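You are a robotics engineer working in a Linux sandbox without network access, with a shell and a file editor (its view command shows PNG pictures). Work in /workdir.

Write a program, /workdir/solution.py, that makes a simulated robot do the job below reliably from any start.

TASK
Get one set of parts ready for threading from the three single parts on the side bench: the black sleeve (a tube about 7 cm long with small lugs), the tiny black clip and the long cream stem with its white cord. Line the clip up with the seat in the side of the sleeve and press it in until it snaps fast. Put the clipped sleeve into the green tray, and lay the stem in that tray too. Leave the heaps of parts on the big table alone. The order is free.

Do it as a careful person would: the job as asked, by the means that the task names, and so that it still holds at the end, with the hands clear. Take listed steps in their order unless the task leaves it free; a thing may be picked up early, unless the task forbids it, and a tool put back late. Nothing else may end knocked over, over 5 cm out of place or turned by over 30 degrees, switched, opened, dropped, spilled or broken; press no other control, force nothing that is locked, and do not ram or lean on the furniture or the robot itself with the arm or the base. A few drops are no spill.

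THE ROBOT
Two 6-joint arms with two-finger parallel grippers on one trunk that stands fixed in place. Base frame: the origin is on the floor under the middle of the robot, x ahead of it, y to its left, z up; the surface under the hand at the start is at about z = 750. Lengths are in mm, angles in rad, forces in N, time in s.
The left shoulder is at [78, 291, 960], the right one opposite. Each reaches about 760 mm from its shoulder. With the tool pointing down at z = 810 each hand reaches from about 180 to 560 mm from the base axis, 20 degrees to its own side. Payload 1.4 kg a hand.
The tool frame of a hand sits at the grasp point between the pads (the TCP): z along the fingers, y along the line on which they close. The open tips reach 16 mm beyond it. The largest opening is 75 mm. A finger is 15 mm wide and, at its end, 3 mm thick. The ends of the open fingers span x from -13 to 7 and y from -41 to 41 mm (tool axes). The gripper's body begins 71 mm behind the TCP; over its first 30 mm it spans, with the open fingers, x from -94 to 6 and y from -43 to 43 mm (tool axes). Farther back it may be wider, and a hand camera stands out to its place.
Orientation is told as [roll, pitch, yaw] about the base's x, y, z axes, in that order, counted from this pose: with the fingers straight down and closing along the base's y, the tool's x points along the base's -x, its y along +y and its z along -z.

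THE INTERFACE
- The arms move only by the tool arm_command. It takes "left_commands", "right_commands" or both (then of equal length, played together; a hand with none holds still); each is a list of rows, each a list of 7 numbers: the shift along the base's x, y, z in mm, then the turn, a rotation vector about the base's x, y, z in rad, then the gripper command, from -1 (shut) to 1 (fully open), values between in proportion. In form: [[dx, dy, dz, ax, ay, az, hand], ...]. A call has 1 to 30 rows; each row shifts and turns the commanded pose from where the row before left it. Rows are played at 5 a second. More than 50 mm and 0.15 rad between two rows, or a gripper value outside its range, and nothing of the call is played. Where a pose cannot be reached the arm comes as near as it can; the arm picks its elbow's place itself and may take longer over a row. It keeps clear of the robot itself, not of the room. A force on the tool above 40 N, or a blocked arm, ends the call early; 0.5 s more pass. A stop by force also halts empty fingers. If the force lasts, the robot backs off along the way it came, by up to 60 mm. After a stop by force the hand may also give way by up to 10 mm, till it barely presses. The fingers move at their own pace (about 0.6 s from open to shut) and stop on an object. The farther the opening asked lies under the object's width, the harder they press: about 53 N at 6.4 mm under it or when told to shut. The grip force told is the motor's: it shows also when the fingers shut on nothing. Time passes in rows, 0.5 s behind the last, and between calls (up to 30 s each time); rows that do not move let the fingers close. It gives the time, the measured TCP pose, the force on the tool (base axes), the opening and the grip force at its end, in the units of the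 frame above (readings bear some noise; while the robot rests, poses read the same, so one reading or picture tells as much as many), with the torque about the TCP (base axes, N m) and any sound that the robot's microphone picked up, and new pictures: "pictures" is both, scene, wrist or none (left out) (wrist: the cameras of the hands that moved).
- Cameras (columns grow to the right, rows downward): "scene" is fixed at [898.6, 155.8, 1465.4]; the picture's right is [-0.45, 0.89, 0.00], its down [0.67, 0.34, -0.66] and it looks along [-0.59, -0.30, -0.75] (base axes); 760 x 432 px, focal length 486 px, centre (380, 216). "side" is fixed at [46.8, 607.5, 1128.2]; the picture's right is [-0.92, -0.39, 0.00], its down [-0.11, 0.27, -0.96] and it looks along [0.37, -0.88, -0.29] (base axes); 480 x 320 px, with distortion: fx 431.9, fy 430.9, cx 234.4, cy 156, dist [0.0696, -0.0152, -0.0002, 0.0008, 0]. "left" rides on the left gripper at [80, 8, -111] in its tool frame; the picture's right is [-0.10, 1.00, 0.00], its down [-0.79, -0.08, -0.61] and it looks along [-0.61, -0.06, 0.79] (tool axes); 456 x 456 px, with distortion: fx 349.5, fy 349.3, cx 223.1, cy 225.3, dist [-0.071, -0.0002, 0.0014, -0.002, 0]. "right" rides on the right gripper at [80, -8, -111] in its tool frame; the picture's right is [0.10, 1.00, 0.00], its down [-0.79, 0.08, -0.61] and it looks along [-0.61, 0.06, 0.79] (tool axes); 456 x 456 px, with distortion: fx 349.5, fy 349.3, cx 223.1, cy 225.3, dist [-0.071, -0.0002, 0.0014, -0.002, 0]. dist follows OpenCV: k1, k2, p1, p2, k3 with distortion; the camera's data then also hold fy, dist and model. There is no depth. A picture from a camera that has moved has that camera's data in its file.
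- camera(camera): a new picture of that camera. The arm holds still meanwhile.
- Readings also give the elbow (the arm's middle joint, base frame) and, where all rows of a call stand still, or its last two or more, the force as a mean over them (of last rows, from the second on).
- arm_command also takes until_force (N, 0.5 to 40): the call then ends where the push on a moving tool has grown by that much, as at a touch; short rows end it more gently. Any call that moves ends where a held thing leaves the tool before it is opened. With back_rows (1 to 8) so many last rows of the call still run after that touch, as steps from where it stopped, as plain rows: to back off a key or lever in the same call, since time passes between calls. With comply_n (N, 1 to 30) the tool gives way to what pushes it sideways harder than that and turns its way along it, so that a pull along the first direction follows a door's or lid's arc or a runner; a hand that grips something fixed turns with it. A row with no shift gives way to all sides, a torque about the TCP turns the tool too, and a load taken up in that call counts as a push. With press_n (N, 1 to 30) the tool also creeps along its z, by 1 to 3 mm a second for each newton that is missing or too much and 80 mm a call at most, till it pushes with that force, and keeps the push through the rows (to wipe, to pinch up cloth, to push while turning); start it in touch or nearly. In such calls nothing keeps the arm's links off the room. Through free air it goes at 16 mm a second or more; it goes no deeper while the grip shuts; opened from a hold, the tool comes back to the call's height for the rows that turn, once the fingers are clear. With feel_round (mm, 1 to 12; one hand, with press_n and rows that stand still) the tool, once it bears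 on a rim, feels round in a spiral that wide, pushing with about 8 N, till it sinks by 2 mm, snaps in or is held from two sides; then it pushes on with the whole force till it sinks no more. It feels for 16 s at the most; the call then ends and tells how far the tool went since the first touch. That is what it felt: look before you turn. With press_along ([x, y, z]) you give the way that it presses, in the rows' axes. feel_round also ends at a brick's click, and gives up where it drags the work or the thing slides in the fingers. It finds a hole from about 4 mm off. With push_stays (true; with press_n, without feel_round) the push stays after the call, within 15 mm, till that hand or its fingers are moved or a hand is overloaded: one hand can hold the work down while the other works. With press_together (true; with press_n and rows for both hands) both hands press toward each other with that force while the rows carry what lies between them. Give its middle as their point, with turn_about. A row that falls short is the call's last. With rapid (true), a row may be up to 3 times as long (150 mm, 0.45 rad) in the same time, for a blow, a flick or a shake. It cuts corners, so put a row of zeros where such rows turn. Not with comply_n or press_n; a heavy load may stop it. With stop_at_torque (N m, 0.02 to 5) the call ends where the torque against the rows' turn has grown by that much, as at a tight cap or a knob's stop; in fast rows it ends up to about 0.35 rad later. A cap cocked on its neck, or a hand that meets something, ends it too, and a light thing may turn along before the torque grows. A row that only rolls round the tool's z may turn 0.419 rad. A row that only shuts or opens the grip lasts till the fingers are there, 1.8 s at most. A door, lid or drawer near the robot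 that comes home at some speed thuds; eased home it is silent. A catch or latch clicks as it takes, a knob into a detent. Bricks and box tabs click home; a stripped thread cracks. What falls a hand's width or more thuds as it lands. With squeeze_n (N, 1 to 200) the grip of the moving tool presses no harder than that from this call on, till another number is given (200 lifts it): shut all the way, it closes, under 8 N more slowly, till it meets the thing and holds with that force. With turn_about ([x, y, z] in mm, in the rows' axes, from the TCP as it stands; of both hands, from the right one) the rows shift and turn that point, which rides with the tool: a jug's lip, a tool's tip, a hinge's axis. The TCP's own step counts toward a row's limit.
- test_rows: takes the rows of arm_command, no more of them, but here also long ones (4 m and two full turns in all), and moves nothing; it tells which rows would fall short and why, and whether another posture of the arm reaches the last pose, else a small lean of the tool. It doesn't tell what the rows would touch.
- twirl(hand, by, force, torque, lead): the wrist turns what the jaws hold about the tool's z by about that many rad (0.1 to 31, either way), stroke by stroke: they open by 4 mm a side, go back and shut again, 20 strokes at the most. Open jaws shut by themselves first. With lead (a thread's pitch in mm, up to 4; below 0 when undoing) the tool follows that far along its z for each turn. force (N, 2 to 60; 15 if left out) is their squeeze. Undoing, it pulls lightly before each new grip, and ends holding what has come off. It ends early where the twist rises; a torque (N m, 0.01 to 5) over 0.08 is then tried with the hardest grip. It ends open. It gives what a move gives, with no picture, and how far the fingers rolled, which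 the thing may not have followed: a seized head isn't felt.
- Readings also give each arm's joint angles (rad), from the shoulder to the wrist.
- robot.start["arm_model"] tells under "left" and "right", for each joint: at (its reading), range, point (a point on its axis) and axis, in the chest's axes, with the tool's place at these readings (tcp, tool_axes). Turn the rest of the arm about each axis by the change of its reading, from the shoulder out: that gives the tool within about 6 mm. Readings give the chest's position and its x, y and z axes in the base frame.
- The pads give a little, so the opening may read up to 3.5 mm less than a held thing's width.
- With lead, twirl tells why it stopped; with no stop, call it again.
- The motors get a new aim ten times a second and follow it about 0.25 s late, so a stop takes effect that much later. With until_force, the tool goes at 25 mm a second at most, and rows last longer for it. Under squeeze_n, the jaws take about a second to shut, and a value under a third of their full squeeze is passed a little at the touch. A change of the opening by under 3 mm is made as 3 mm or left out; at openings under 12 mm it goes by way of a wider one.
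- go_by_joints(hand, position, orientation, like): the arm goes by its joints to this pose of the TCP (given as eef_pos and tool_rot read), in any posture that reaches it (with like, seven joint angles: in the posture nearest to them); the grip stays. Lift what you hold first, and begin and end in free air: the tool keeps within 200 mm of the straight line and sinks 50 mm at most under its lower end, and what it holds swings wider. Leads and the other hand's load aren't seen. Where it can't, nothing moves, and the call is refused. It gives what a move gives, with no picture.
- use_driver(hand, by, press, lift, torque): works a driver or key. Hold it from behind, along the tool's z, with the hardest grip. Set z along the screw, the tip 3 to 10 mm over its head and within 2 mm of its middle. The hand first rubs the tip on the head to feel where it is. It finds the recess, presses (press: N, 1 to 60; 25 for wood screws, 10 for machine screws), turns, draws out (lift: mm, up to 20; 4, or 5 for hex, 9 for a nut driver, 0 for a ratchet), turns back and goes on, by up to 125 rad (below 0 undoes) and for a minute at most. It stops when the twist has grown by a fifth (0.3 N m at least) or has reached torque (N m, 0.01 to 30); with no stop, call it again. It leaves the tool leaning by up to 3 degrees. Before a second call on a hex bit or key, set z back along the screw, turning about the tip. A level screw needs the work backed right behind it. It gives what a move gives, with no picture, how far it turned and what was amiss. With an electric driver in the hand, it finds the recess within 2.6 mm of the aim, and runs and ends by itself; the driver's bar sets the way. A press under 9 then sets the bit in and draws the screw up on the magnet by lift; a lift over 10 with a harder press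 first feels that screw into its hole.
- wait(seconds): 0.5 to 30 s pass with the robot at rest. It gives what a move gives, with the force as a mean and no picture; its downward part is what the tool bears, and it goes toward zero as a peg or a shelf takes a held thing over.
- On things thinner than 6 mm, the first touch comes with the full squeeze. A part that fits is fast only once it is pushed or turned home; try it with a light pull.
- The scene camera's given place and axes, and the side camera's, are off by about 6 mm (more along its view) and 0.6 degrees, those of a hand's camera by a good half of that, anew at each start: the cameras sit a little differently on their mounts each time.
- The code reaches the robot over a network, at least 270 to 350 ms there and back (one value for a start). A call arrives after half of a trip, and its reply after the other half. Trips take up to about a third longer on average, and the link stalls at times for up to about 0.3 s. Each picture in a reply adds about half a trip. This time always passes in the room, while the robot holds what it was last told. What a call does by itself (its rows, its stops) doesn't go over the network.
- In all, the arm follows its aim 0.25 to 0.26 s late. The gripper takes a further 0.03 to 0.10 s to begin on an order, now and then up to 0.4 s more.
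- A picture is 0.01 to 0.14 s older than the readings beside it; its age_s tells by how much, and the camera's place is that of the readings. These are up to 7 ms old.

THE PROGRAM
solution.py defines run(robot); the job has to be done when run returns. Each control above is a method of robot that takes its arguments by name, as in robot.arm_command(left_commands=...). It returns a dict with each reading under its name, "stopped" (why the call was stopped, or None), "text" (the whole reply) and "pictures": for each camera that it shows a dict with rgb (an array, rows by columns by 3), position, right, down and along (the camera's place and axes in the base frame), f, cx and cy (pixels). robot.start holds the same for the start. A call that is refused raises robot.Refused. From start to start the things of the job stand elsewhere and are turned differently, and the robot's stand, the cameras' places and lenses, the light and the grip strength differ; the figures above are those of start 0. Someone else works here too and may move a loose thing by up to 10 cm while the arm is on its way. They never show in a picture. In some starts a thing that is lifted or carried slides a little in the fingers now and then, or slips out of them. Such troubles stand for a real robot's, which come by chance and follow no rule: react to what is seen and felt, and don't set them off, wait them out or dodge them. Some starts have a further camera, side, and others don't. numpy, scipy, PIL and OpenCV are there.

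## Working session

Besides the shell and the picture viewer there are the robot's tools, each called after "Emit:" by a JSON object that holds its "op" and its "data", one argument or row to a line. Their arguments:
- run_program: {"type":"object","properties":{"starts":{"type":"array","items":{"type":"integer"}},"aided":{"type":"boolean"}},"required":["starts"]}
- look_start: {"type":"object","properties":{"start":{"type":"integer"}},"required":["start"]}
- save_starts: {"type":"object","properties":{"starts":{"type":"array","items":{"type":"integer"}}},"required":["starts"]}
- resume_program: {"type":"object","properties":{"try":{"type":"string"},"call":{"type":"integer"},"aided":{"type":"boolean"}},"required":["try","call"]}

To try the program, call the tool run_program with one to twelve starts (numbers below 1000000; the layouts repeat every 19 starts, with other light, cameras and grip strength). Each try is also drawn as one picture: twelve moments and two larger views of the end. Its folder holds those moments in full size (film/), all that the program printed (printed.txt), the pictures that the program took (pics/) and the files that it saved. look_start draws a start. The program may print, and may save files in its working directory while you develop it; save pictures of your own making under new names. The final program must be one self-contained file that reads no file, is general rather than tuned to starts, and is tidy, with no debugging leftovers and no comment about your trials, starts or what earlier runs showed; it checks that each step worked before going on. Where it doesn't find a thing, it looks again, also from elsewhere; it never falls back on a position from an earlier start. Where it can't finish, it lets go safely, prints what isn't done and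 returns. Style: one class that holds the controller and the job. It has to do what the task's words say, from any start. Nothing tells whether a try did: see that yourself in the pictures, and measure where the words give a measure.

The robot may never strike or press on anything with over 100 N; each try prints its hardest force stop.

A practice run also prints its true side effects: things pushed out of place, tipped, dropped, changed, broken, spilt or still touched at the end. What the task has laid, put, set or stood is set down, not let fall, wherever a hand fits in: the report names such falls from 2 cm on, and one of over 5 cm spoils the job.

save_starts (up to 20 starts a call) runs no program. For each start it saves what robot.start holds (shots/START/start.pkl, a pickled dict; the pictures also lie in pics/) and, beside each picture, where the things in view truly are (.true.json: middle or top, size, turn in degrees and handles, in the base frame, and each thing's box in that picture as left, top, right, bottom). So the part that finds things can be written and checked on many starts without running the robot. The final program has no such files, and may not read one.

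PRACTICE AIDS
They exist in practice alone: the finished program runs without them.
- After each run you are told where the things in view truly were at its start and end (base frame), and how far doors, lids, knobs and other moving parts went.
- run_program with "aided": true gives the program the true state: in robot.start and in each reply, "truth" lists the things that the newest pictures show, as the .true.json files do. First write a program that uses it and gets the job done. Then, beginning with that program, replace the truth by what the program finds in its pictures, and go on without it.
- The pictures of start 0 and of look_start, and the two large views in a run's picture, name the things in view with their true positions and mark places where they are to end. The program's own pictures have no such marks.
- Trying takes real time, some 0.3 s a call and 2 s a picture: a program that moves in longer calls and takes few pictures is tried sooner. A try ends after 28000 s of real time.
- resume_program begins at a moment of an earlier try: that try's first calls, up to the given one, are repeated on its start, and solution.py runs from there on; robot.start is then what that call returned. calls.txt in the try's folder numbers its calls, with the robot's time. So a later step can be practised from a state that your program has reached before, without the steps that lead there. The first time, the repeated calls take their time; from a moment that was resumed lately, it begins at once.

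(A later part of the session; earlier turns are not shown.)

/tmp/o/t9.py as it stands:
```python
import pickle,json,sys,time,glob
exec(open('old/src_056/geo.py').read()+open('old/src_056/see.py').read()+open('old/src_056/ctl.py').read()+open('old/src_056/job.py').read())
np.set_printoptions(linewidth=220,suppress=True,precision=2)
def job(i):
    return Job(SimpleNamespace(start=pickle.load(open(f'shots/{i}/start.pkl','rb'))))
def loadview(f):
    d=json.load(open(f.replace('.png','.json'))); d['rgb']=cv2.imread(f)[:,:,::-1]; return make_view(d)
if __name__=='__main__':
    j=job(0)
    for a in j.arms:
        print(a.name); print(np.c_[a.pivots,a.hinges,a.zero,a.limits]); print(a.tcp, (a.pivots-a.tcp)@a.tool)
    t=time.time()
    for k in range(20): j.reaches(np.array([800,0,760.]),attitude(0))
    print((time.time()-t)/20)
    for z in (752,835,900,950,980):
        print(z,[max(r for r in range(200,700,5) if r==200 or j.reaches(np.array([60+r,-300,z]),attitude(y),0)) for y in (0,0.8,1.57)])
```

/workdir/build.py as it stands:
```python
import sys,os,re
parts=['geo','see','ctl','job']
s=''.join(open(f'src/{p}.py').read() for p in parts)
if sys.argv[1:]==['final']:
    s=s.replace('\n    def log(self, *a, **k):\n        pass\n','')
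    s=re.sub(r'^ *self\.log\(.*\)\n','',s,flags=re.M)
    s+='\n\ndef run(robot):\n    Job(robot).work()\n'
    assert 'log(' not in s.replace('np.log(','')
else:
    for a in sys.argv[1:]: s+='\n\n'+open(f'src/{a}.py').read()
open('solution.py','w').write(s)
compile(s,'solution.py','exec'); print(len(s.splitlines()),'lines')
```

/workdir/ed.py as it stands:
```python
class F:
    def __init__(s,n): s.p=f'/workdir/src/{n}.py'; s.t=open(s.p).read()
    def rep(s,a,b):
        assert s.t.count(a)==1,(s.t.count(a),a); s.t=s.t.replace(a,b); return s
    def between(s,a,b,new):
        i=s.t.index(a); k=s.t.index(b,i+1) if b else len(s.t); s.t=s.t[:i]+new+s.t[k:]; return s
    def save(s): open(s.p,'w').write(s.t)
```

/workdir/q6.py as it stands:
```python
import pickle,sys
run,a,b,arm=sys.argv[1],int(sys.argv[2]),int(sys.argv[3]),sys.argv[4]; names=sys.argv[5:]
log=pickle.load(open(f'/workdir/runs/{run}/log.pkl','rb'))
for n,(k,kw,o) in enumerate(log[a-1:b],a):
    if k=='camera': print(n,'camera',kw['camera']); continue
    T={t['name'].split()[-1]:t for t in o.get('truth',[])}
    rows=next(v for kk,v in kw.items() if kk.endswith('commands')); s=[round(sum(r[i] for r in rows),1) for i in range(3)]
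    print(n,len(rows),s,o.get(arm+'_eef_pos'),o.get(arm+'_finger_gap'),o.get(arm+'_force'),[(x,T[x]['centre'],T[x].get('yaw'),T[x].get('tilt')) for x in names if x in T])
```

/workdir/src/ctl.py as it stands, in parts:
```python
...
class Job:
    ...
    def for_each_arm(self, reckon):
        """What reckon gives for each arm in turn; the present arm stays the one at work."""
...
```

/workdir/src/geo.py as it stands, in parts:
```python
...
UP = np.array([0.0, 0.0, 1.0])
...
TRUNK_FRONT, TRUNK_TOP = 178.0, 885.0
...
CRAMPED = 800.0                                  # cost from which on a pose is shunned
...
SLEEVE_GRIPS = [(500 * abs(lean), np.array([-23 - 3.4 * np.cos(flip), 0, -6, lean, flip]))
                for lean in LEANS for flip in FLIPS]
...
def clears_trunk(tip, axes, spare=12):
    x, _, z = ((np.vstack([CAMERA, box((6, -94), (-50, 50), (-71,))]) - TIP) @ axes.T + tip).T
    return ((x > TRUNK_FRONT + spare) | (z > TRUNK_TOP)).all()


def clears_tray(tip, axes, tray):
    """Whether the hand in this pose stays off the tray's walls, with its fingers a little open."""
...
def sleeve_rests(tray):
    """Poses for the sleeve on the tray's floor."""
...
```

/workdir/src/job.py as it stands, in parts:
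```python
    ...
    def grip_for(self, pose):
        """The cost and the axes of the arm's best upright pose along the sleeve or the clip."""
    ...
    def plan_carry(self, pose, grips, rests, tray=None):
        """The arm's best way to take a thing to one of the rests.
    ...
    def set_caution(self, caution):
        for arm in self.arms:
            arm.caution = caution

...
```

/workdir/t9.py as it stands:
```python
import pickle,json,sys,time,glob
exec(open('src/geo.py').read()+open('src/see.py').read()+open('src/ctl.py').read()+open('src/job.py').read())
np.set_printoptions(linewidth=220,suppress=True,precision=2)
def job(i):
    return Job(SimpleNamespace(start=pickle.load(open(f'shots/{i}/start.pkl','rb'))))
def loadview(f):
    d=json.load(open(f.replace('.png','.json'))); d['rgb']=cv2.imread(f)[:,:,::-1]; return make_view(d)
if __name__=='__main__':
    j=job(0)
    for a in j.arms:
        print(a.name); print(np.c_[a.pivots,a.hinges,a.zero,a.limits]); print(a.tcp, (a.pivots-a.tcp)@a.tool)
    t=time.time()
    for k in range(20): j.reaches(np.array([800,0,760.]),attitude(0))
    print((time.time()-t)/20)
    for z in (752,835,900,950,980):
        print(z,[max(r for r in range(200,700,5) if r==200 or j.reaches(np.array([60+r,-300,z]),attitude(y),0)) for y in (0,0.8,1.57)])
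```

Emit:
{"op": "run_program", "data": {
  "starts": [229,248,267,212,215,219,211,213,214,223,224,227],
  "aided": true
}}

```text
start 229: the program ran to its end; ended at 319 s after 205 calls; force stops 0; side effects: none; picture: runs/068_start229/film.png
truly, at the start (base frame, mm): spare black sleeve middle [269.0, 5.0, 758.0], turned 11.0 degrees; green tray middle [525.0, -173.0, 776.0], turned 2.0 degrees; spare stem middle [389.0, -74.0, 754.0], turned 10.0 degrees; loose clip middle [280.0, 70.0, 752.0], turned 180.0 degrees; stem's tied cord middle [289.0, -191.0, 752.0]
truly, at the end (base frame, mm): spare black sleeve middle [544.0, -126.0, 762.0], turned 92.0 degrees; green tray middle [517.0, -176.0, 772.0], turned 1.0 degrees; spare stem middle [488.0, -167.0, 759.0], turned 91.0 degrees; stem's tied cord middle [516.0, -231.0, 756.0]; loose clip middle [544.0, -124.0, 771.0], turned -87.0 degrees; white tip middle [486.0, -53.0, 757.0], turned to -1.2 degrees (shut 0.0, open 90.0)
truly, parts that move: white tip turns from 0 (shut) to 90 (open) degrees: -1.2 at the start, -74.8 to -1.2 on the way, -1.2 at the end
  [162] heard: snap
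Done.

start 248: the program ran to its end; ended at 466 s after 312 calls; force stops 0; side effects: none; picture: runs/068_start248/film.png
truly, at the start (base frame, mm): spare black sleeve middle [269.0, 5.0, 758.0], turned 11.0 degrees; green tray middle [525.0, -173.0, 776.0], turned 2.0 degrees; spare stem middle [389.0, -74.0, 754.0], turned 10.0 degrees; loose clip middle [280.0, 70.0, 752.0], turned 180.0 degrees; stem's tied cord middle [289.0, -191.0, 752.0]
truly, at the end (base frame, mm): spare black sleeve middle [269.0, 6.0, 758.0], turned 11.0 degrees; green tray middle [517.0, -175.0, 772.0], turned 1.0 degrees; spare stem middle [485.0, -185.0, 759.0], turned -88.0 degrees; white tip middle [488.0, -299.0, 757.0], turned to -1.2 degrees (shut 0.0, open 90.0); loose clip middle [271.0, 6.0, 767.0], turned -169.0 degrees; stem's tied cord middle [446.0, -69.0, 756.0]
truly, parts that move: white tip turns from 0 (shut) to 90 (open) degrees: -1.2 at the start, -90 to -1.2 on the way, -1.2 at the end
  [162] heard: snap
  [185] right hand out of reach, approached as far as the arm can: row 6 (row 6: the arm would meet the robot's body; short by 4.0 mm and 0.0 rad)
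Setback: the right arm fell short.
   at [185]
  [202] right hand out of reach, approached as far as the arm can: row 6 (row 6: the arm would meet the robot's body; short by 4.0 mm and 0.0 rad)
Setback: the right arm fell short.
   at [202]
  [220] right hand out of reach, approached as far as the arm can: row 6 (row 6: the arm would meet the robot's body; short by 4.0 mm and 0.0 rad)
Setback: the right arm fell short.
   at [220]
  [238] right hand out of reach, approached as far as the arm can: row 4 (row 4: the arm would meet the robot's body; short by 4.0 mm and 0.0 rad)
Setback: the right arm fell short.
   at [238]
  [255] right hand out of reach, approached as far as the arm can: row 5 (row 5: the arm would meet the robot's body; short by 4.0 mm and 0.0 rad)
Setback: the right arm fell short.
   at [255]
  [273] right hand out of reach, approached as far as the arm can: row 6 (row 6: the arm would meet the robot's body; short by 4.0 mm and 0.0 rad)
Setback: the right arm fell short.
   at [273]
  [290] right hand out of reach, approached as far as the arm can: row 6 (row 6: the arm would meet the robot's body; short by 3.0 mm and 0.0 rad)
Setback: the right arm fell short.
   at [290]
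  [307] right hand out of reach, approached as far as the arm can: row 6 (row 6: the arm would meet the robot's body; short by 3.0 mm and 0.0 rad)
Setback: the right arm fell short.
   at [307]
Not done: the sleeve is not in the tray.

start 267: the program ran to its end; ended at 301 s after 203 calls; force stops 0; side effects: none; picture: runs/068_start267/film.png
truly, at the start (base frame, mm): spare black sleeve middle [269.0, 5.0, 758.0], turned 11.0 degrees; green tray middle [525.0, -173.0, 776.0], turned 2.0 degrees; spare stem middle [389.0, -74.0, 754.0], turned 10.0 degrees; loose clip middle [280.0, 70.0, 752.0], turned 180.0 degrees; stem's tied cord middle [289.0, -191.0, 752.0]; steel scoop middle [800.0, -400.0, 771.0], turned 0.0 degrees
truly, at the end (base frame, mm): spare black sleeve middle [542.0, -291.0, 762.0], turned -89.0 degrees; green tray middle [521.0, -174.0, 772.0], turned 1.0 degrees; spare stem middle [499.0, -187.0, 759.0], turned -92.0 degrees; white tip middle [495.0, -301.0, 757.0], turned to -1.2 degrees (shut 0.0, open 90.0); loose clip middle [542.0, -293.0, 771.0], turned 91.0 degrees; stem's tied cord middle [473.0, -95.0, 755.0]
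truly, parts that move: white tip turns from 0 (shut) to 90 (open) degrees: -1.2 at the start, -84.4 to -1.2 on the way, -1.2 at the end
  [160] heard: snap
Done.

start 212: the program ran to its end; ended at 301 s after 202 calls; force stops 0; side effects: none; picture: runs/068_start212/film.png
truly, at the start (base frame, mm): spare black sleeve middle [334.0, 154.0, 758.0], turned 30.0 degrees; green tray middle [525.0, -123.0, 776.0], turned 2.0 degrees; spare stem middle [389.0, -24.0, 754.0], turned 10.0 degrees; stem's tied cord middle [289.0, -141.0, 752.0]; loose clip middle [280.0, 120.0, 752.0], turned 180.0 degrees
truly, at the end (base frame, mm): spare black sleeve middle [575.0, -58.0, 762.0], turned -92.0 degrees; green tray middle [518.0, -126.0, 772.0], turned 2.0 degrees; spare stem middle [487.0, -117.0, 759.0], turned 90.0 degrees; stem's tied cord middle [530.0, -208.0, 756.0]; white tip middle [487.0, -3.0, 757.0], turned to -1.2 degrees (shut 0.0, open 90.0)
truly, parts that move: white tip turns from 0 (shut) to 90 (open) degrees: -1.2 at the start, -89.8 to -1.2 on the way, -1.2 at the end
  [165] heard: snap
Done.

start 215: the program ran to its end; ended at 319 s after 200 calls; force stops 0; side effects: none; picture: runs/068_start215/film.png
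truly, at the start (base frame, mm): spare black sleeve middle [256.0, -53.0, 758.0], turned 83.0 degrees; green tray middle [520.0, -176.0, 776.0], turned 3.0 degrees; spare stem middle [383.0, -76.0, 754.0], turned 7.0 degrees; loose clip middle [280.0, 70.0, 752.0], turned 180.0 degrees; stem's tied cord middle [245.0, -162.0, 760.0]
truly, at the end (base frame, mm): spare black sleeve middle [541.0, -258.0, 762.0], turned 94.0 degrees; green tray middle [515.0, -182.0, 772.0], turned 3.0 degrees; spare stem middle [486.0, -184.0, 758.0], turned -88.0 degrees; white tip middle [480.0, -292.0, 757.0], turned to -58.1 degrees (shut 0.0, open 90.0); loose clip middle [541.0, -256.0, 771.0], turned 94.0 degrees; stem's tied cord middle [456.0, -68.0, 766.0]
truly, parts that move: white tip turns from 0 (shut) to 90 (open) degrees: 0.6 at the start, -58.3 to 1.4 on the way, -58.1 at the end
  [158] heard: snap
Done.

start 219: the program ran to its end; ended at 309 s after 203 calls; force stops 0; side effects: none; picture: runs/068_start219/film.png
truly, at the start (base frame, mm): spare black sleeve middle [265.0, -5.0, 758.0], turned 52.0 degrees; green tray middle [525.0, -173.0, 776.0], turned 2.0 degrees; spare stem middle [389.0, -74.0, 754.0], turned 10.0 degrees; loose clip middle [280.0, 70.0, 752.0], turned 180.0 degrees; stem's tied cord middle [289.0, -191.0, 752.0]
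truly, at the end (base frame, mm): spare black sleeve middle [596.0, -188.0, 762.0], turned 90.0 degrees; green tray middle [525.0, -179.0, 772.0], turned 1.0 degrees; spare stem middle [493.0, -184.0, 759.0], turned 89.0 degrees; stem's tied cord middle [541.0, -250.0, 756.0]; loose clip middle [596.0, -186.0, 771.0], turned -90.0 degrees
truly, parts that move: white tip turns from 0 (shut) to 90 (open) degrees: -1.2 at the start, -74 to -1.2 on the way, -1.2 at the end
  [165] heard: snap
Done.

start 211: the program ran to its end; ended at 313 s after 204 calls; force stops 0; side effects: none; picture: runs/068_start211/film.png
truly, at the start (base frame, mm): spare black sleeve middle [418.0, 144.0, 758.0], turned -70.0 degrees; green tray middle [525.0, -123.0, 776.0], turned 2.0 degrees; spare stem middle [389.0, -24.0, 754.0], turned 10.0 degrees; stem's tied cord middle [289.0, -141.0, 752.0]; loose clip middle [280.0, 120.0, 752.0], turned 180.0 degrees
truly, at the end (base frame, mm): spare black sleeve middle [551.0, -55.0, 762.0], turned -92.0 degrees; green tray middle [522.0, -122.0, 772.0], turned 2.0 degrees; spare stem middle [500.0, -135.0, 759.0], turned 93.0 degrees; stem's tied cord middle [513.0, -225.0, 756.0]; white tip middle [493.0, -20.0, 757.0], turned to -1.2 degrees (shut 0.0, open 90.0)
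truly, parts that move: white tip turns from 0 (shut) to 90 (open) degrees: -1.2 at the start, -85.6 to -1.2 on the way, -1.2 at the end
  [164] heard: snap
Done.

start 213: the program ran to its end; ended at 257 s after 167 calls; force stops 0; side effects: none; picture: runs/068_start213/film.png
truly, at the start (base frame, mm): spare black sleeve middle [432.0, 133.0, 758.0], turned 14.0 degrees; green tray middle [575.0, -123.0, 776.0], turned 2.0 degrees; spare stem middle [439.0, -24.0, 754.0], turned 10.0 degrees; stem's tied cord middle [339.0, -141.0, 752.0]; loose clip middle [330.0, 120.0, 752.0], turned 180.0 degrees
truly, at the end (base frame, mm): spare black sleeve middle [580.0, -133.0, 762.0], turned 94.0 degrees; green tray middle [553.0, -192.0, 772.0], turned 1.0 degrees; spare stem middle [521.0, -199.0, 759.0], turned 90.0 degrees; stem's tied cord middle [571.0, -286.0, 756.0]; white tip middle [521.0, -85.0, 757.0], turned to -1.2 degrees (shut 0.0, open 90.0); loose clip middle [579.0, -131.0, 771.0], turned -85.0 degrees
truly, parts that move: white tip turns from 0 (shut) to 90 (open) degrees: -1.2 at the start, -81.5 to -1.2 on the way, -1.2 at the end
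  [5] MOVED tray [575.0, -123.0, 776.0] [561.0, -176.0, 776.0]
  [6] MOVED tray [561.0, -176.0, 776.0] [556.0, -192.0, 772.0]
Setback: the tray has been moved.
   at [13]
  [129] heard: snap
Done.

start 214: the program ran to its end; ended at 374 s after 247 calls; force stops 0; side effects: none; picture: runs/068_start214/film.png
truly, at the start (base frame, mm): spare black sleeve middle [394.0, 142.0, 758.0], turned -62.0 degrees; green tray middle [525.0, -173.0, 776.0], turned 2.0 degrees; spare stem middle [389.0, -74.0, 754.0], turned 10.0 degrees; stem's tied cord middle [289.0, -191.0, 752.0]; loose clip middle [280.0, 70.0, 752.0], turned 180.0 degrees
truly, at the end (base frame, mm): spare black sleeve middle [553.0, -178.0, 762.0], turned 92.0 degrees; green tray middle [510.0, -232.0, 772.0], turned 1.0 degrees; spare stem middle [484.0, -242.0, 759.0], turned 91.0 degrees; white tip middle [482.0, -128.0, 757.0], turned to -1.2 degrees (shut 0.0, open 90.0); stem's tied cord middle [535.0, -319.0, 756.0]; loose clip middle [553.0, -176.0, 771.0], turned -87.0 degrees
truly, parts that move: white tip turns from 0 (shut) to 90 (open) degrees: -1.2 at the start, -77.5 to -1.2 on the way, -1.2 at the end
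  [5] MOVED tray [525.0, -173.0, 776.0] [514.0, -225.0, 776.0]
Setback: the tray has been moved.
   at [14]
  [167] heard: snap
Setback: the sleeve is out of reach.
   at [182]
Done.

start 223: the program ran to its end; ended at 323 s after 199 calls; force stops 0; side effects: none; picture: runs/068_start223/film.png
truly, at the start (base frame, mm): spare black sleeve middle [332.0, 80.0, 758.0], turned -102.0 degrees; green tray middle [525.0, -173.0, 776.0], turned 2.0 degrees; spare stem middle [389.0, -74.0, 754.0], turned 10.0 degrees; stem's tied cord middle [289.0, -191.0, 752.0]; loose clip middle [280.0, 70.0, 752.0], turned 180.0 degrees
truly, at the end (base frame, mm): spare black sleeve middle [544.0, -97.0, 762.0], turned -84.0 degrees; green tray middle [518.0, -175.0, 772.0], turned 2.0 degrees; spare stem middle [491.0, -175.0, 759.0], turned 93.0 degrees; stem's tied cord middle [549.0, -258.0, 756.0]; white tip middle [485.0, -61.0, 757.0], turned to -1.2 degrees (shut 0.0, open 90.0); loose clip middle [544.0, -99.0, 771.0], turned 96.0 degrees
truly, parts that move: white tip turns from 0 (shut) to 90 (open) degrees: -1.2 at the start, -80.1 to -1.2 on the way, -1.2 at the end
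  [154] heard: snap
Done.

start 224: the program ran to its end; ended at 257 s after 166 calls; force stops 0; side effects: none; picture: runs/068_start224/film.png
truly, at the start (base frame, mm): spare black sleeve middle [439.0, 100.0, 758.0], turned 50.0 degrees; green tray middle [525.0, -123.0, 776.0], turned 2.0 degrees; spare stem middle [389.0, -24.0, 754.0], turned 10.0 degrees; stem's tied cord middle [289.0, -141.0, 752.0]; loose clip middle [280.0, 120.0, 752.0], turned 180.0 degrees
truly, at the end (base frame, mm): spare black sleeve middle [552.0, -173.0, 762.0], turned 90.0 degrees; green tray middle [531.0, -221.0, 772.0], turned 1.0 degrees; spare stem middle [506.0, -221.0, 759.0], turned 90.0 degrees; stem's tied cord middle [542.0, -305.0, 756.0]; white tip middle [506.0, -106.0, 757.0], turned to -1.2 degrees (shut 0.0, open 90.0); loose clip middle [552.0, -171.0, 771.0], turned 89.0 degrees
truly, parts that move: white tip turns from 0 (shut) to 90 (open) degrees: -1.2 at the start, -81.6 to -1.2 on the way, -1.2 at the end
  [5] MOVED tray [525.0, -123.0, 776.0] [529.0, -157.0, 776.0]
  [6] MOVED tray [529.0, -157.0, 776.0] [532.0, -191.0, 774.0]
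  [7] MOVED tray [532.0, -191.0, 774.0] [534.0, -221.0, 772.0]
Setback: the tray has been moved.
   at [13]
  [126] heard: snap
Done.

start 227: the program ran to its end; ended at 251 s after 159 calls; force stops 0; side effects: none; picture: runs/068_start227/film.png
truly, at the start (base frame, mm): spare black sleeve middle [427.0, 92.0, 758.0], turned -139.0 degrees; green tray middle [525.0, -173.0, 776.0], turned 2.0 degrees; spare stem middle [389.0, -74.0, 754.0], turned 10.0 degrees; stem's tied cord middle [289.0, -191.0, 752.0]; loose clip middle [280.0, 70.0, 752.0], turned 180.0 degrees
truly, at the end (base frame, mm): spare black sleeve middle [582.0, -188.0, 762.0], turned -88.0 degrees; green tray middle [556.0, -264.0, 772.0], turned 2.0 degrees; spare stem middle [530.0, -286.0, 759.0], turned 90.0 degrees; white tip middle [530.0, -172.0, 757.0], turned to -1.2 degrees (shut 0.0, open 90.0); stem's tied cord middle [568.0, -360.0, 756.0]; loose clip middle [582.0, -190.0, 771.0], turned -87.0 degrees
truly, parts that move: white tip turns from 0 (shut) to 90 (open) degrees: -1.2 at the start, -83.7 to -1.2 on the way, -1.2 at the end
  [5] MOVED tray [525.0, -173.0, 776.0] [546.0, -234.0, 776.0]
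  [6] MOVED tray [546.0, -234.0, 776.0] [557.0, -265.0, 772.0]
Setback: the tray has been moved.
   at [13]
  [120] heard: snap
Done.
```

```bash
cd /workdir && cut -c1-170 runs/068_start248/more.txt | awk -F'[][]' '$2>164 && $2<225'; python3 q6.py 068_start248 178 187 right sleeve | cut -c1-200; cut -c1-170 runs/068_start214/more.txt | awk -F'[][]' '$2>168 && $2<215'
```

```text
[167] l search tray 0 [ 526.9 -186.7  749.6    0.     0.     1.6]
[167] l left the sleeve is not in the tray
[168] l search sleeve 0 [283.8  -7.6 758.4   0.    0.   -3. ]
[175] r hand [[-0.36 -2.71  0.99] [ 0.73 -2.02  0.42] [ 0.64 -1.45  3.1 ]] [ 1.78 -2.08  0.99] [-0.   -0.01 -0.12] 0.96
[177] r recognise sleeve [271.8  -0.1 766.7] [-0.2  0.  12.5] 1.84
[177] r sleeve plan [-26.4   0.   -6.    0.    0. ] [ 548.7 -264.3  760.9   -0.2    0.     1.6]
[182] r recognise sleeve [273.2  -0.1 766.6] [ 0.1  0.  12.2] 1.90
  [185] right hand out of reach, approached as far as the arm can: row 6 (row 6: the arm would meet the robot's body; short by 4.0 mm and 0.0 rad)
[185] SETBACK the right arm fell short
[190] r search tray 0 [ 526.7 -186.7  749.6    0.     0.     1.6]
[190] r left the sleeve is not in the tray
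[191] r search sleeve 0 [283.3  -7.5 758.4   0.    0.   -3. ]
[194] r recognise sleeve [271.1  -0.4 765.9] [-0.3  0.  12.5] 1.74
[194] r sleeve plan [-26.4   0.   -6.    0.    0. ] [ 548.4 -264.3  760.9   -0.2    0.     1.6]
[199] r recognise sleeve [273.   -0.2 766.6] [-0.3  0.  12.4] 1.89
  [202] right hand out of reach, approached as far as the arm can: row 6 (row 6: the arm would meet the robot's body; short by 4.0 mm and 0.0 rad)
[202] SETBACK the right arm fell short
[207] r search tray 0 [ 526.7 -186.8  750.     0.     0.     1.6]
[207] r left the sleeve is not in the tray
[208] r search sleeve 0 [283.2  -7.5 758.4   0.    0.   -3. ]
[212] r recognise sleeve [271.3  -0.7 766.2] [-0.2  0.  12.5] 1.83
[212] r sleeve plan [-26.4   0.   -6.    0.    0. ] [ 548.4 -264.3  760.9   -0.2    0.     1.6]
[217] r recognise sleeve [273.2   0.1 766.1] [-0.3  0.  12.4] 1.82
  [220] right hand out of reach, approached as far as the arm can: row 6 (row 6: the arm would meet the robot's body; short by 4.0 mm and 0.0 rad)
[220] SETBACK the right arm fell short
178 4 [0.0, 0.0, 0.0] [274.9, -5.1, 840.4] 39.7 [2.9, 3.4, 0.2] [('sleeve', [269.0, 6.0, 758.0], 11.0, 0)]
179 1 [-27.8, 2.0, 2.5] [245.4, -0.2, 842.7] 39.7 [5.0, 5.8, -1.0] [('sleeve', [269.0, 6.0, 758.0], 11.0, 0)]
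180 2 [2.6, -3.2, -39.1] [247.7, -1.2, 811.6] 39.7 [1.8, 3.5, 0.6] [('sleeve', [269.0, 6.0, 758.0], 11.0, 0)]
181 1 [0.3, -2.2, -8.0] [246.0, -5.3, 801.2] 39.7 [-1.8, -1.7, 1.2] [('sleeve', [269.0, 6.0, 758.0], 11.0, 0)]
182 camera right
183 2 [3.4, 2.0, -14.7] [250.5, -4.4, 787.4] 39.7 [-2.7, -2.6, 0.9] [('sleeve', [269.0, 6.0, 758.0], 11.0, 0)]
184 3 [-1.1, 1.1, -14.9] [253.3, -0.7, 774.6] 39.7 [-0.9, -0.2, 2.0] [('sleeve', [269.0, 6.0, 758.0], 11.0, 0)]
185 6 [0.0, 0.0, -22.7] [253.1, -0.5, 766.4] 39.7 [-2.2, -1.8, 6.7] [('sleeve', [269.0, 6.0, 758.0], 11.0, 0)]
186 4 [0.0, 0.0, 0.0] [253.1, -0.5, 766.4] 39.7 [-2.2, -2.8, 7.5] [('sleeve', [269.0, 6.0, 758.0], 11.0, 0)]
187 2 [-2.1, -2.3, 40.0] [248.3, -8.6, 785.9] 39.7 [-1.2, -0.3, -1.7] [('sleeve', [269.0, 6.0, 758.0], 11.0, 0)]
[169] l after press | true [ 2.2 -0.   9. ] dy181 t0,0 S392,142
[172] l search tray 0 [ 521.1 -231.7  750.     0.     0.     1.6]
[172] l left the sleeve is not in the tray
[173] l search sleeve 0 [408.4 139.4 758.4   0.    0.    2.1]
[180] r hand [[-1.37 -1.33 -0.84] [-2.46 -0.67  2.21] [-1.87 -0.52  2.26]] [ 1.2   2.31 -1.99] [-0.12 -0.    0.15] 0.93
[182] r recognise sleeve [396.4 150.7 755.9] [ -1.    0.  297.8] 1.54
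[182] SETBACK the sleeve is out of reach
[185] r search tray 0 [ 521.1 -231.7  750.     0.     0.     1.6]
[185] r left the sleeve is not in the tray
[186] r search sleeve 0 [408.4 139.4 758.4   0.    0.    2.1]
[189] l recognise sleeve [393.  138.7 759.3] [ -0.1   0.  296.7] 2.05
[189] l sleeve plan [-26.4   0.   -6.    0.    0. ] [300.  -80.  758.4   0.    0.    4.7]
[194] l recognise sleeve [392.5 140.5 759.9] [ -0.7   0.  296.9] 1.99
[199] l clasp sleeve 18.4 [378.9 164.6 753.2]
[213] l stowed sleeve False
```

```bash
cd /workdir && cat > e73.py <<'EOF'
from ed import F
F('geo').rep('''def clears_trunk(tip, axes, spare=12):
''','''def clears_trunk(tip, axes, spare):
    """Whether the hand in this pose keeps so far off the trunk, also while it feels for a floor below."""
''').rep('TRUNK_FRONT, TRUNK_TOP = 178.0, 885.0','TRUNK_FRONT, TRUNK_TOP = 178.0, 870.0').rep('(z > TRUNK_TOP)','(z > TRUNK_TOP + 40)').save()
F('job').rep('clears_trunk(tip - 20 * UP, axes, 6 + self.arm.caution)','clears_trunk(tip, axes, 6 + self.arm.caution)').rep('''                if (strain < CRAMPED and clears_trunk(tip, axes) and (tray is None or clears_tray(tip, axes, tray))
''','''                if (strain < CRAMPED and clears_trunk(tip, axes, 12 + self.arm.caution)
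                        and (tray is None or clears_tray(tip, axes, tray))
''').save()
EOF
python3 e73.py && python3 build.py dev x6 && cat > t48.py <<'EOF'
from lg import *
j=job(1); j.tray=np.array([520,-176,750,0,0,np.pi/2+0.02])
R=sleeve_rests(j.tray)
for s in ([271.8,0,766.7,0,0,0.21],[264,0,758,0,0,0.19],[256,-53,758,0,0,1.45],[265,-5,758,0,0,0.9],[250,0,758,0,0,0],[250,0,758,0,0,np.pi]):
  for c in (0,15,30):
    j.set_caution(c); s=np.array(s,float)
    print(s,c,[(round(p.cost) if p.grip is not None else None,p.grip) for p in j.for_each_arm(lambda:j.plan_carry(s,SLEEVE_GRIPS,R,j.tray))],np.round(j.for_each_arm(lambda:j.grip_for(s)[0])))
EOF
python3 t48.py
```

```text
1536 lines
[271.8    0.   766.7    0.     0.     0.21] 0 [(None, None), (968, array([-26.4 ,   0.  ,  -6.  ,  -0.17,   0.  ]))] [408. 414.]
[271.8    0.   766.7    0.     0.     0.21] 15 [(None, None), (1131, array([-26.4 ,   0.  ,  -6.  ,  -0.35,   0.  ]))] [1208. 1214.]
[271.8    0.   766.7    0.     0.     0.21] 30 [(None, None), (None, None)] [1208. 1214.]
[264.     0.   758.     0.     0.     0.19] 0 [(None, None), (1125, array([-26.4 ,   0.  ,  -6.  ,  -0.35,   0.  ]))] [402. 408.]
[264.     0.   758.     0.     0.     0.19] 15 [(None, None), (1125, array([-26.4 ,   0.  ,  -6.  ,  -0.35,   0.  ]))] [1202. 1208.]
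[264.     0.   758.     0.     0.     0.19] 30 [(None, None), (None, None)] [1202. 1208.]
[256.   -53.   758.     0.     0.     1.45] 0 [(1194, array([-19.6 ,   0.  ,  -6.  ,   0.5 ,   3.14])), (784, array([-26.4,   0. ,  -6. ,   0. ,   0. ]))] [445. 361.]
[256.   -53.   758.     0.     0.     1.45] 15 [(None, None), (1086, array([-26.4 ,   0.  ,  -6.  ,  -0.35,   0.  ]))] [1245.  361.]
[256.   -53.   758.     0.     0.     1.45] 30 [(None, None), (None, None)] [1245. 1161.]
[265.   -5.  758.    0.    0.    0.9] 0 [(None, None), (815, array([-26.4,   0. ,  -6. ,   0. ,   0. ]))] [554. 396.]
[265.   -5.  758.    0.    0.    0.9] 15 [(None, None), (952, array([-26.4 ,   0.  ,  -6.  ,  -0.17,   0.  ]))] [554. 396.]
[265.   -5.  758.    0.    0.    0.9] 30 [(None, None), (None, None)] [554. 396.]
[250.   0. 758.   0.   0.   0.] 0 [(None, None), (1109, array([-26.4 ,   0.  ,  -6.  ,  -0.35,   0.  ]))] [1196. 1200.]
[250.   0. 758.   0.   0.   0.] 15 [(None, None), (1239, array([-26.4,   0. ,  -6. ,  -0.5,   0. ]))] [1196. 1200.]
[250.   0. 758.   0.   0.   0.] 30 [(None, None), (None, None)] [1196. 1200.]
[250.     0.   758.     0.     0.     3.14] 0 [(None, None), (866, array([-19.6 ,   0.  ,  -6.  ,   0.  ,   3.14]))] [1196. 1200.]
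[250.     0.   758.     0.     0.     3.14] 15 [(None, None), (979, array([-19.6 ,   0.  ,  -6.  ,  -0.17,   3.14]))] [1196. 1200.]
[250.     0.   758.     0.     0.     3.14] 30 [(None, None), (1139, array([-19.6 ,   0.  ,  -6.  ,  -0.35,   3.14]))] [1196. 1200.]
```

Emit:
{"op": "run_program", "data": {
  "starts": [248,286,305,234,238,228,235,236,237,239,240,245],
  "aided": true
}}

```text
start 248: the program ran to its end; ended at 328 s after 217 calls; force stops 0; side effects: none; picture: runs/069_start248/film.png
truly, at the start (base frame, mm): spare black sleeve middle [269.0, 5.0, 758.0], turned 11.0 degrees; green tray middle [525.0, -173.0, 776.0], turned 2.0 degrees; spare stem middle [389.0, -74.0, 754.0], turned 10.0 degrees; loose clip middle [280.0, 70.0, 752.0], turned 180.0 degrees; stem's tied cord middle [289.0, -191.0, 752.0]
truly, at the end (base frame, mm): spare black sleeve middle [544.0, -127.0, 762.0], turned -88.0 degrees; green tray middle [521.0, -175.0, 772.0], turned 1.0 degrees; spare stem middle [495.0, -201.0, 759.0], turned 91.0 degrees; stem's tied cord middle [545.0, -278.0, 756.0]; loose clip middle [544.0, -129.0, 771.0], turned 92.0 degrees
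truly, parts that move: white tip turns from 0 (shut) to 90 (open) degrees: -1.2 at the start, -83.7 to -1.2 on the way, -1.2 at the end
  [171] heard: snap
Done.

start 286: the program ran to its end; ended at 304 s after 201 calls; force stops 0; side effects: none; picture: runs/069_start286/film.png
truly, at the start (base frame, mm): spare black sleeve middle [269.0, 5.0, 758.0], turned 11.0 degrees; green tray middle [525.0, -173.0, 776.0], turned 2.0 degrees; spare stem middle [389.0, -74.0, 754.0], turned 10.0 degrees; loose clip middle [280.0, 70.0, 752.0], turned 180.0 degrees; stem's tied cord middle [289.0, -191.0, 752.0]
truly, at the end (base frame, mm): spare black sleeve middle [565.0, -159.0, 762.0], turned -91.0 degrees; green tray middle [520.0, -176.0, 772.0], turned 1.0 degrees; spare stem middle [487.0, -188.0, 759.0], turned 89.0 degrees; stem's tied cord middle [534.0, -268.0, 756.0]; white tip middle [489.0, -73.0, 757.0], turned to -1.2 degrees (shut 0.0, open 90.0); loose clip middle [565.0, -161.0, 771.0], turned 89.0 degrees
truly, parts that move: white tip turns from 0 (shut) to 90 (open) degrees: -1.2 at the start, -83.1 to -1.2 on the way, -1.2 at the end
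  [158] heard: snap
Done.

start 305: the program ran to its end; ended at 294 s after 199 calls; force stops 0; side effects: none; picture: runs/069_start305/film.png
truly, at the start (base frame, mm): spare black sleeve middle [269.0, 5.0, 758.0], turned 11.0 degrees; green tray middle [525.0, -173.0, 776.0], turned 2.0 degrees; spare stem middle [389.0, -74.0, 754.0], turned 10.0 degrees; loose clip middle [280.0, 70.0, 752.0], turned 180.0 degrees; stem's tied cord middle [289.0, -191.0, 752.0]
truly, at the end (base frame, mm): spare black sleeve middle [560.0, -158.0, 762.0], turned -93.0 degrees; green tray middle [525.0, -177.0, 772.0], turned 1.0 degrees; spare stem middle [495.0, -178.0, 759.0], turned 89.0 degrees; stem's tied cord middle [538.0, -259.0, 756.0]; loose clip middle [560.0, -160.0, 771.0], turned 88.0 degrees; white tip middle [498.0, -63.0, 757.0], turned to -1.2 degrees (shut 0.0, open 90.0)
truly, parts that move: white tip turns from 0 (shut) to 90 (open) degrees: -1.2 at the start, -78.3 to -1.2 on the way, -1.2 at the end
  [155] heard: snap
Done.

start 234: the program ran to its end; ended at 373 s after 238 calls; force stops 0; side effects: none; picture: runs/069_start234/film.png
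truly, at the start (base frame, mm): spare black sleeve middle [256.0, -53.0, 758.0], turned 83.0 degrees; green tray middle [520.0, -176.0, 776.0], turned 3.0 degrees; spare stem middle [383.0, -77.0, 754.0], turned 7.0 degrees; loose clip middle [280.0, 70.0, 752.0], turned 180.0 degrees; stem's tied cord middle [246.0, -161.0, 760.0]
truly, at the end (base frame, mm): spare black sleeve middle [540.0, -80.0, 762.0], turned 95.0 degrees; green tray middle [519.0, -181.0, 772.0], turned 4.0 degrees; spare stem middle [496.0, -195.0, 758.0], turned -88.0 degrees; white tip middle [501.0, -309.0, 757.0], turned to 1.8 degrees (shut 0.0, open 90.0); stem's tied cord middle [477.0, -110.0, 756.0]; loose clip middle [539.0, -78.0, 771.0], turned 93.0 degrees
truly, parts that move: white tip turns from 0 (shut) to 90 (open) degrees: 0.6 at the start, 0.6 to 1.8 on the way, 1.8 at the end
  [193] heard: snap
Done.

start 238: the program ran to its end; ended at 317 s after 202 calls; force stops 0; side effects: none; picture: runs/069_start238/film.png
truly, at the start (base frame, mm): spare black sleeve middle [265.0, -5.0, 758.0], turned 52.0 degrees; green tray middle [525.0, -173.0, 776.0], turned 2.0 degrees; spare stem middle [389.0, -74.0, 754.0], turned 10.0 degrees; stem's tied cord middle [289.0, -191.0, 752.0]; loose clip middle [280.0, 70.0, 752.0], turned 180.0 degrees
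truly, at the end (base frame, mm): spare black sleeve middle [549.0, -248.0, 762.0], turned -90.0 degrees; green tray middle [526.0, -177.0, 772.0], turned 0.0 degrees; spare stem middle [498.0, -182.0, 759.0], turned -92.0 degrees; white tip middle [494.0, -296.0, 757.0], turned to -1.2 degrees (shut 0.0, open 90.0); stem's tied cord middle [473.0, -126.0, 756.0]; loose clip middle [549.0, -250.0, 771.0], turned 90.0 degrees
truly, parts that move: white tip turns from 0 (shut) to 90 (open) degrees: -1.2 at the start, -73.6 to -1.2 on the way, -1.2 at the end
  [165] heard: snap
Done.

start 228: the program ran to its end; ended at 306 s after 189 calls; force stops 0; side effects: none; picture: runs/069_start228/film.png
truly, at the start (base frame, mm): spare black sleeve middle [294.0, -32.0, 758.0], turned -39.0 degrees; green tray middle [575.0, -173.0, 776.0], turned 2.0 degrees; spare stem middle [439.0, -74.0, 754.0], turned 10.0 degrees; loose clip middle [330.0, 70.0, 752.0], turned 180.0 degrees; stem's tied cord middle [339.0, -191.0, 752.0]
truly, at the end (base frame, mm): spare black sleeve middle [599.0, -254.0, 762.0], turned 93.0 degrees; green tray middle [573.0, -175.0, 772.0], turned 2.0 degrees; spare stem middle [548.0, -197.0, 759.0], turned -88.0 degrees; white tip middle [552.0, -311.0, 757.0], turned to -1.2 degrees (shut 0.0, open 90.0); loose clip middle [599.0, -252.0, 771.0], turned -87.0 degrees; stem's tied cord middle [553.0, -111.0, 759.0]
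truly, parts that move: white tip turns from 0 (shut) to 90 (open) degrees: -1.2 at the start, -86.8 to -1 on the way, -1.2 at the end
  [144] heard: snap
Done.

start 235: the program ran to its end; ended at 326 s after 212 calls; force stops 0; side effects: none; picture: runs/069_start235/film.png
truly, at the start (base frame, mm): spare black sleeve middle [367.0, -20.0, 758.0], turned -142.0 degrees; green tray middle [623.0, 125.0, 776.0], turned 92.0 degrees; spare stem middle [524.0, -11.0, 754.0], turned 100.0 degrees; loose clip middle [380.0, -120.0, 752.0], turned -90.0 degrees; stem's tied cord middle [641.0, -111.0, 752.0]
truly, at the end (base frame, mm): spare black sleeve middle [606.0, 94.0, 762.0], turned 2.0 degrees; green tray middle [678.0, 117.0, 772.0], turned 92.0 degrees; spare stem middle [672.0, 148.0, 759.0], turned -178.0 degrees; white tip middle [557.0, 145.0, 757.0], turned to -1.2 degrees (shut 0.0, open 90.0)
truly, parts that move: white tip turns from 0 (shut) to 90 (open) degrees: -1 at the start, -69.8 to -0.8 on the way, -1.2 at the end
  [5] MOVED tray [623.0, 125.0, 776.0] [678.0, 107.0, 776.0]
Setback: the tray has been moved.
   at [13]
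  [144] heard: snap
Done.

start 236: the program ran to its end; ended at 291 s after 195 calls; force stops 0; side effects: none; picture: runs/069_start236/film.png
truly, at the start (base frame, mm): spare black sleeve middle [400.0, 204.0, 758.0], turned 168.0 degrees; green tray middle [575.0, -73.0, 776.0], turned 2.0 degrees; spare stem middle [439.0, 26.0, 754.0], turned 10.0 degrees; loose clip middle [330.0, 170.0, 752.0], turned 180.0 degrees; stem's tied cord middle [339.0, -91.0, 752.0]
truly, at the end (base frame, mm): spare black sleeve middle [597.0, -11.0, 762.0], turned 92.0 degrees; green tray middle [567.0, -80.0, 772.0], turned 2.0 degrees; spare stem middle [540.0, -86.0, 759.0], turned 92.0 degrees
truly, parts that move: white tip turns from 0 (shut) to 90 (open) degrees: -1.2 at the start, -80.7 to -1.2 on the way, -1.2 at the end
  [156] heard: snap
Done.

start 237: the program ran to its end; ended at 290 s after 182 calls; force stops 0; side effects: none; picture: runs/069_start237/film.png
truly, at the start (base frame, mm): spare black sleeve middle [288.0, -89.0, 758.0], turned -64.0 degrees; green tray middle [575.0, -223.0, 776.0], turned 2.0 degrees; spare stem middle [439.0, -124.0, 754.0], turned 10.0 degrees; loose clip middle [330.0, 20.0, 752.0], turned 180.0 degrees; stem's tied cord middle [339.0, -241.0, 752.0]
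truly, at the end (base frame, mm): spare black sleeve middle [602.0, -301.0, 762.0], turned -90.0 degrees; green tray middle [570.0, -226.0, 772.0], turned 2.0 degrees; spare stem middle [525.0, -242.0, 758.0], turned -80.0 degrees; stem's tied cord middle [522.0, -179.0, 755.0]; white tip middle [545.0, -354.0, 757.0], turned to -0.9 degrees (shut 0.0, open 90.0); loose clip middle [602.0, -303.0, 771.0], turned -90.0 degrees
truly, parts that move: white tip turns from 0 (shut) to 90 (open) degrees: -1.2 at the start, -87.9 to -0.9 on the way, -0.9 at the end
  [145] heard: snap
Done.

start 239: the program ran to its end; ended at 288 s after 191 calls; force stops 0; side effects: none; picture: runs/069_start239/film.png
truly, at the start (base frame, mm): spare black sleeve middle [382.0, -16.0, 758.0], turned 28.0 degrees; green tray middle [623.0, 126.0, 776.0], turned 92.0 degrees; spare stem middle [524.0, -11.0, 754.0], turned 100.0 degrees; loose clip middle [380.0, -120.0, 752.0], turned -90.0 degrees; stem's tied cord middle [641.0, -110.0, 752.0]
truly, at the end (base frame, mm): spare black sleeve middle [558.0, 114.0, 762.0], turned 2.0 degrees; green tray middle [624.0, 137.0, 772.0], turned 92.0 degrees; spare stem middle [618.0, 169.0, 759.0], turned -177.0 degrees; white tip middle [504.0, 164.0, 757.0], turned to -1.2 degrees (shut 0.0, open 90.0); loose clip middle [560.0, 114.0, 771.0], turned -178.0 degrees
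truly, parts that move: white tip turns from 0 (shut) to 90 (open) degrees: -1.2 at the start, -72.7 to -1 on the way, -1.2 at the end
  [148] heard: snap
Done.

start 240: the program ran to its end; ended at 333 s after 218 calls; force stops 0; side effects: none; picture: runs/069_start240/film.png
truly, at the start (base frame, mm): spare black sleeve middle [420.0, 150.0, 758.0], turned 7.0 degrees; green tray middle [575.0, -73.0, 776.0], turned 2.0 degrees; spare stem middle [439.0, 26.0, 754.0], turned 10.0 degrees; stem's tied cord middle [339.0, -91.0, 752.0]; loose clip middle [330.0, 170.0, 752.0], turned 180.0 degrees
truly, at the end (base frame, mm): spare black sleeve middle [630.0, -9.0, 762.0], turned -93.0 degrees; green tray middle [572.0, -77.0, 772.0], turned 1.0 degrees; spare stem middle [546.0, -81.0, 759.0], turned 91.0 degrees
truly, parts that move: white tip turns from 0 (shut) to 90 (open) degrees: -1.2 at the start, -81.4 to -1.2 on the way, -1.2 at the end
  [24] stopped in row 11 (right hand): the held thing left the tool; the commanded pose is now the measured one
Setback: stopped in row 11 (right hand): the held thing left the tool; the commanded pose is now the measured one.
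   at [24]
  [181] heard: snap
Done.

start 245: the program ran to its end; ended at 297 s after 192 calls; force stops 0; side effects: none; picture: runs/069_start245/film.png
truly, at the start (base frame, mm): spare black sleeve middle [316.0, -96.0, 758.0], turned 17.0 degrees; green tray middle [623.0, 125.0, 776.0], turned 92.0 degrees; spare stem middle [524.0, -11.0, 754.0], turned 100.0 degrees; loose clip middle [380.0, -120.0, 752.0], turned -90.0 degrees; stem's tied cord middle [641.0, -111.0, 752.0]
truly, at the end (base frame, mm): spare black sleeve middle [549.0, 103.0, 762.0], turned 3.0 degrees; green tray middle [627.0, 123.0, 772.0], turned 91.0 degrees; spare stem middle [628.0, 152.0, 759.0], turned -179.0 degrees; white tip middle [514.0, 149.0, 757.0], turned to -1.2 degrees (shut 0.0, open 90.0); loose clip middle [551.0, 104.0, 771.0], turned -177.0 degrees
truly, parts that move: white tip turns from 0 (shut) to 90 (open) degrees: -1.2 at the start, -71.2 to -1.2 on the way, -1.2 at the end
  [148] heard: snap
Done.
```

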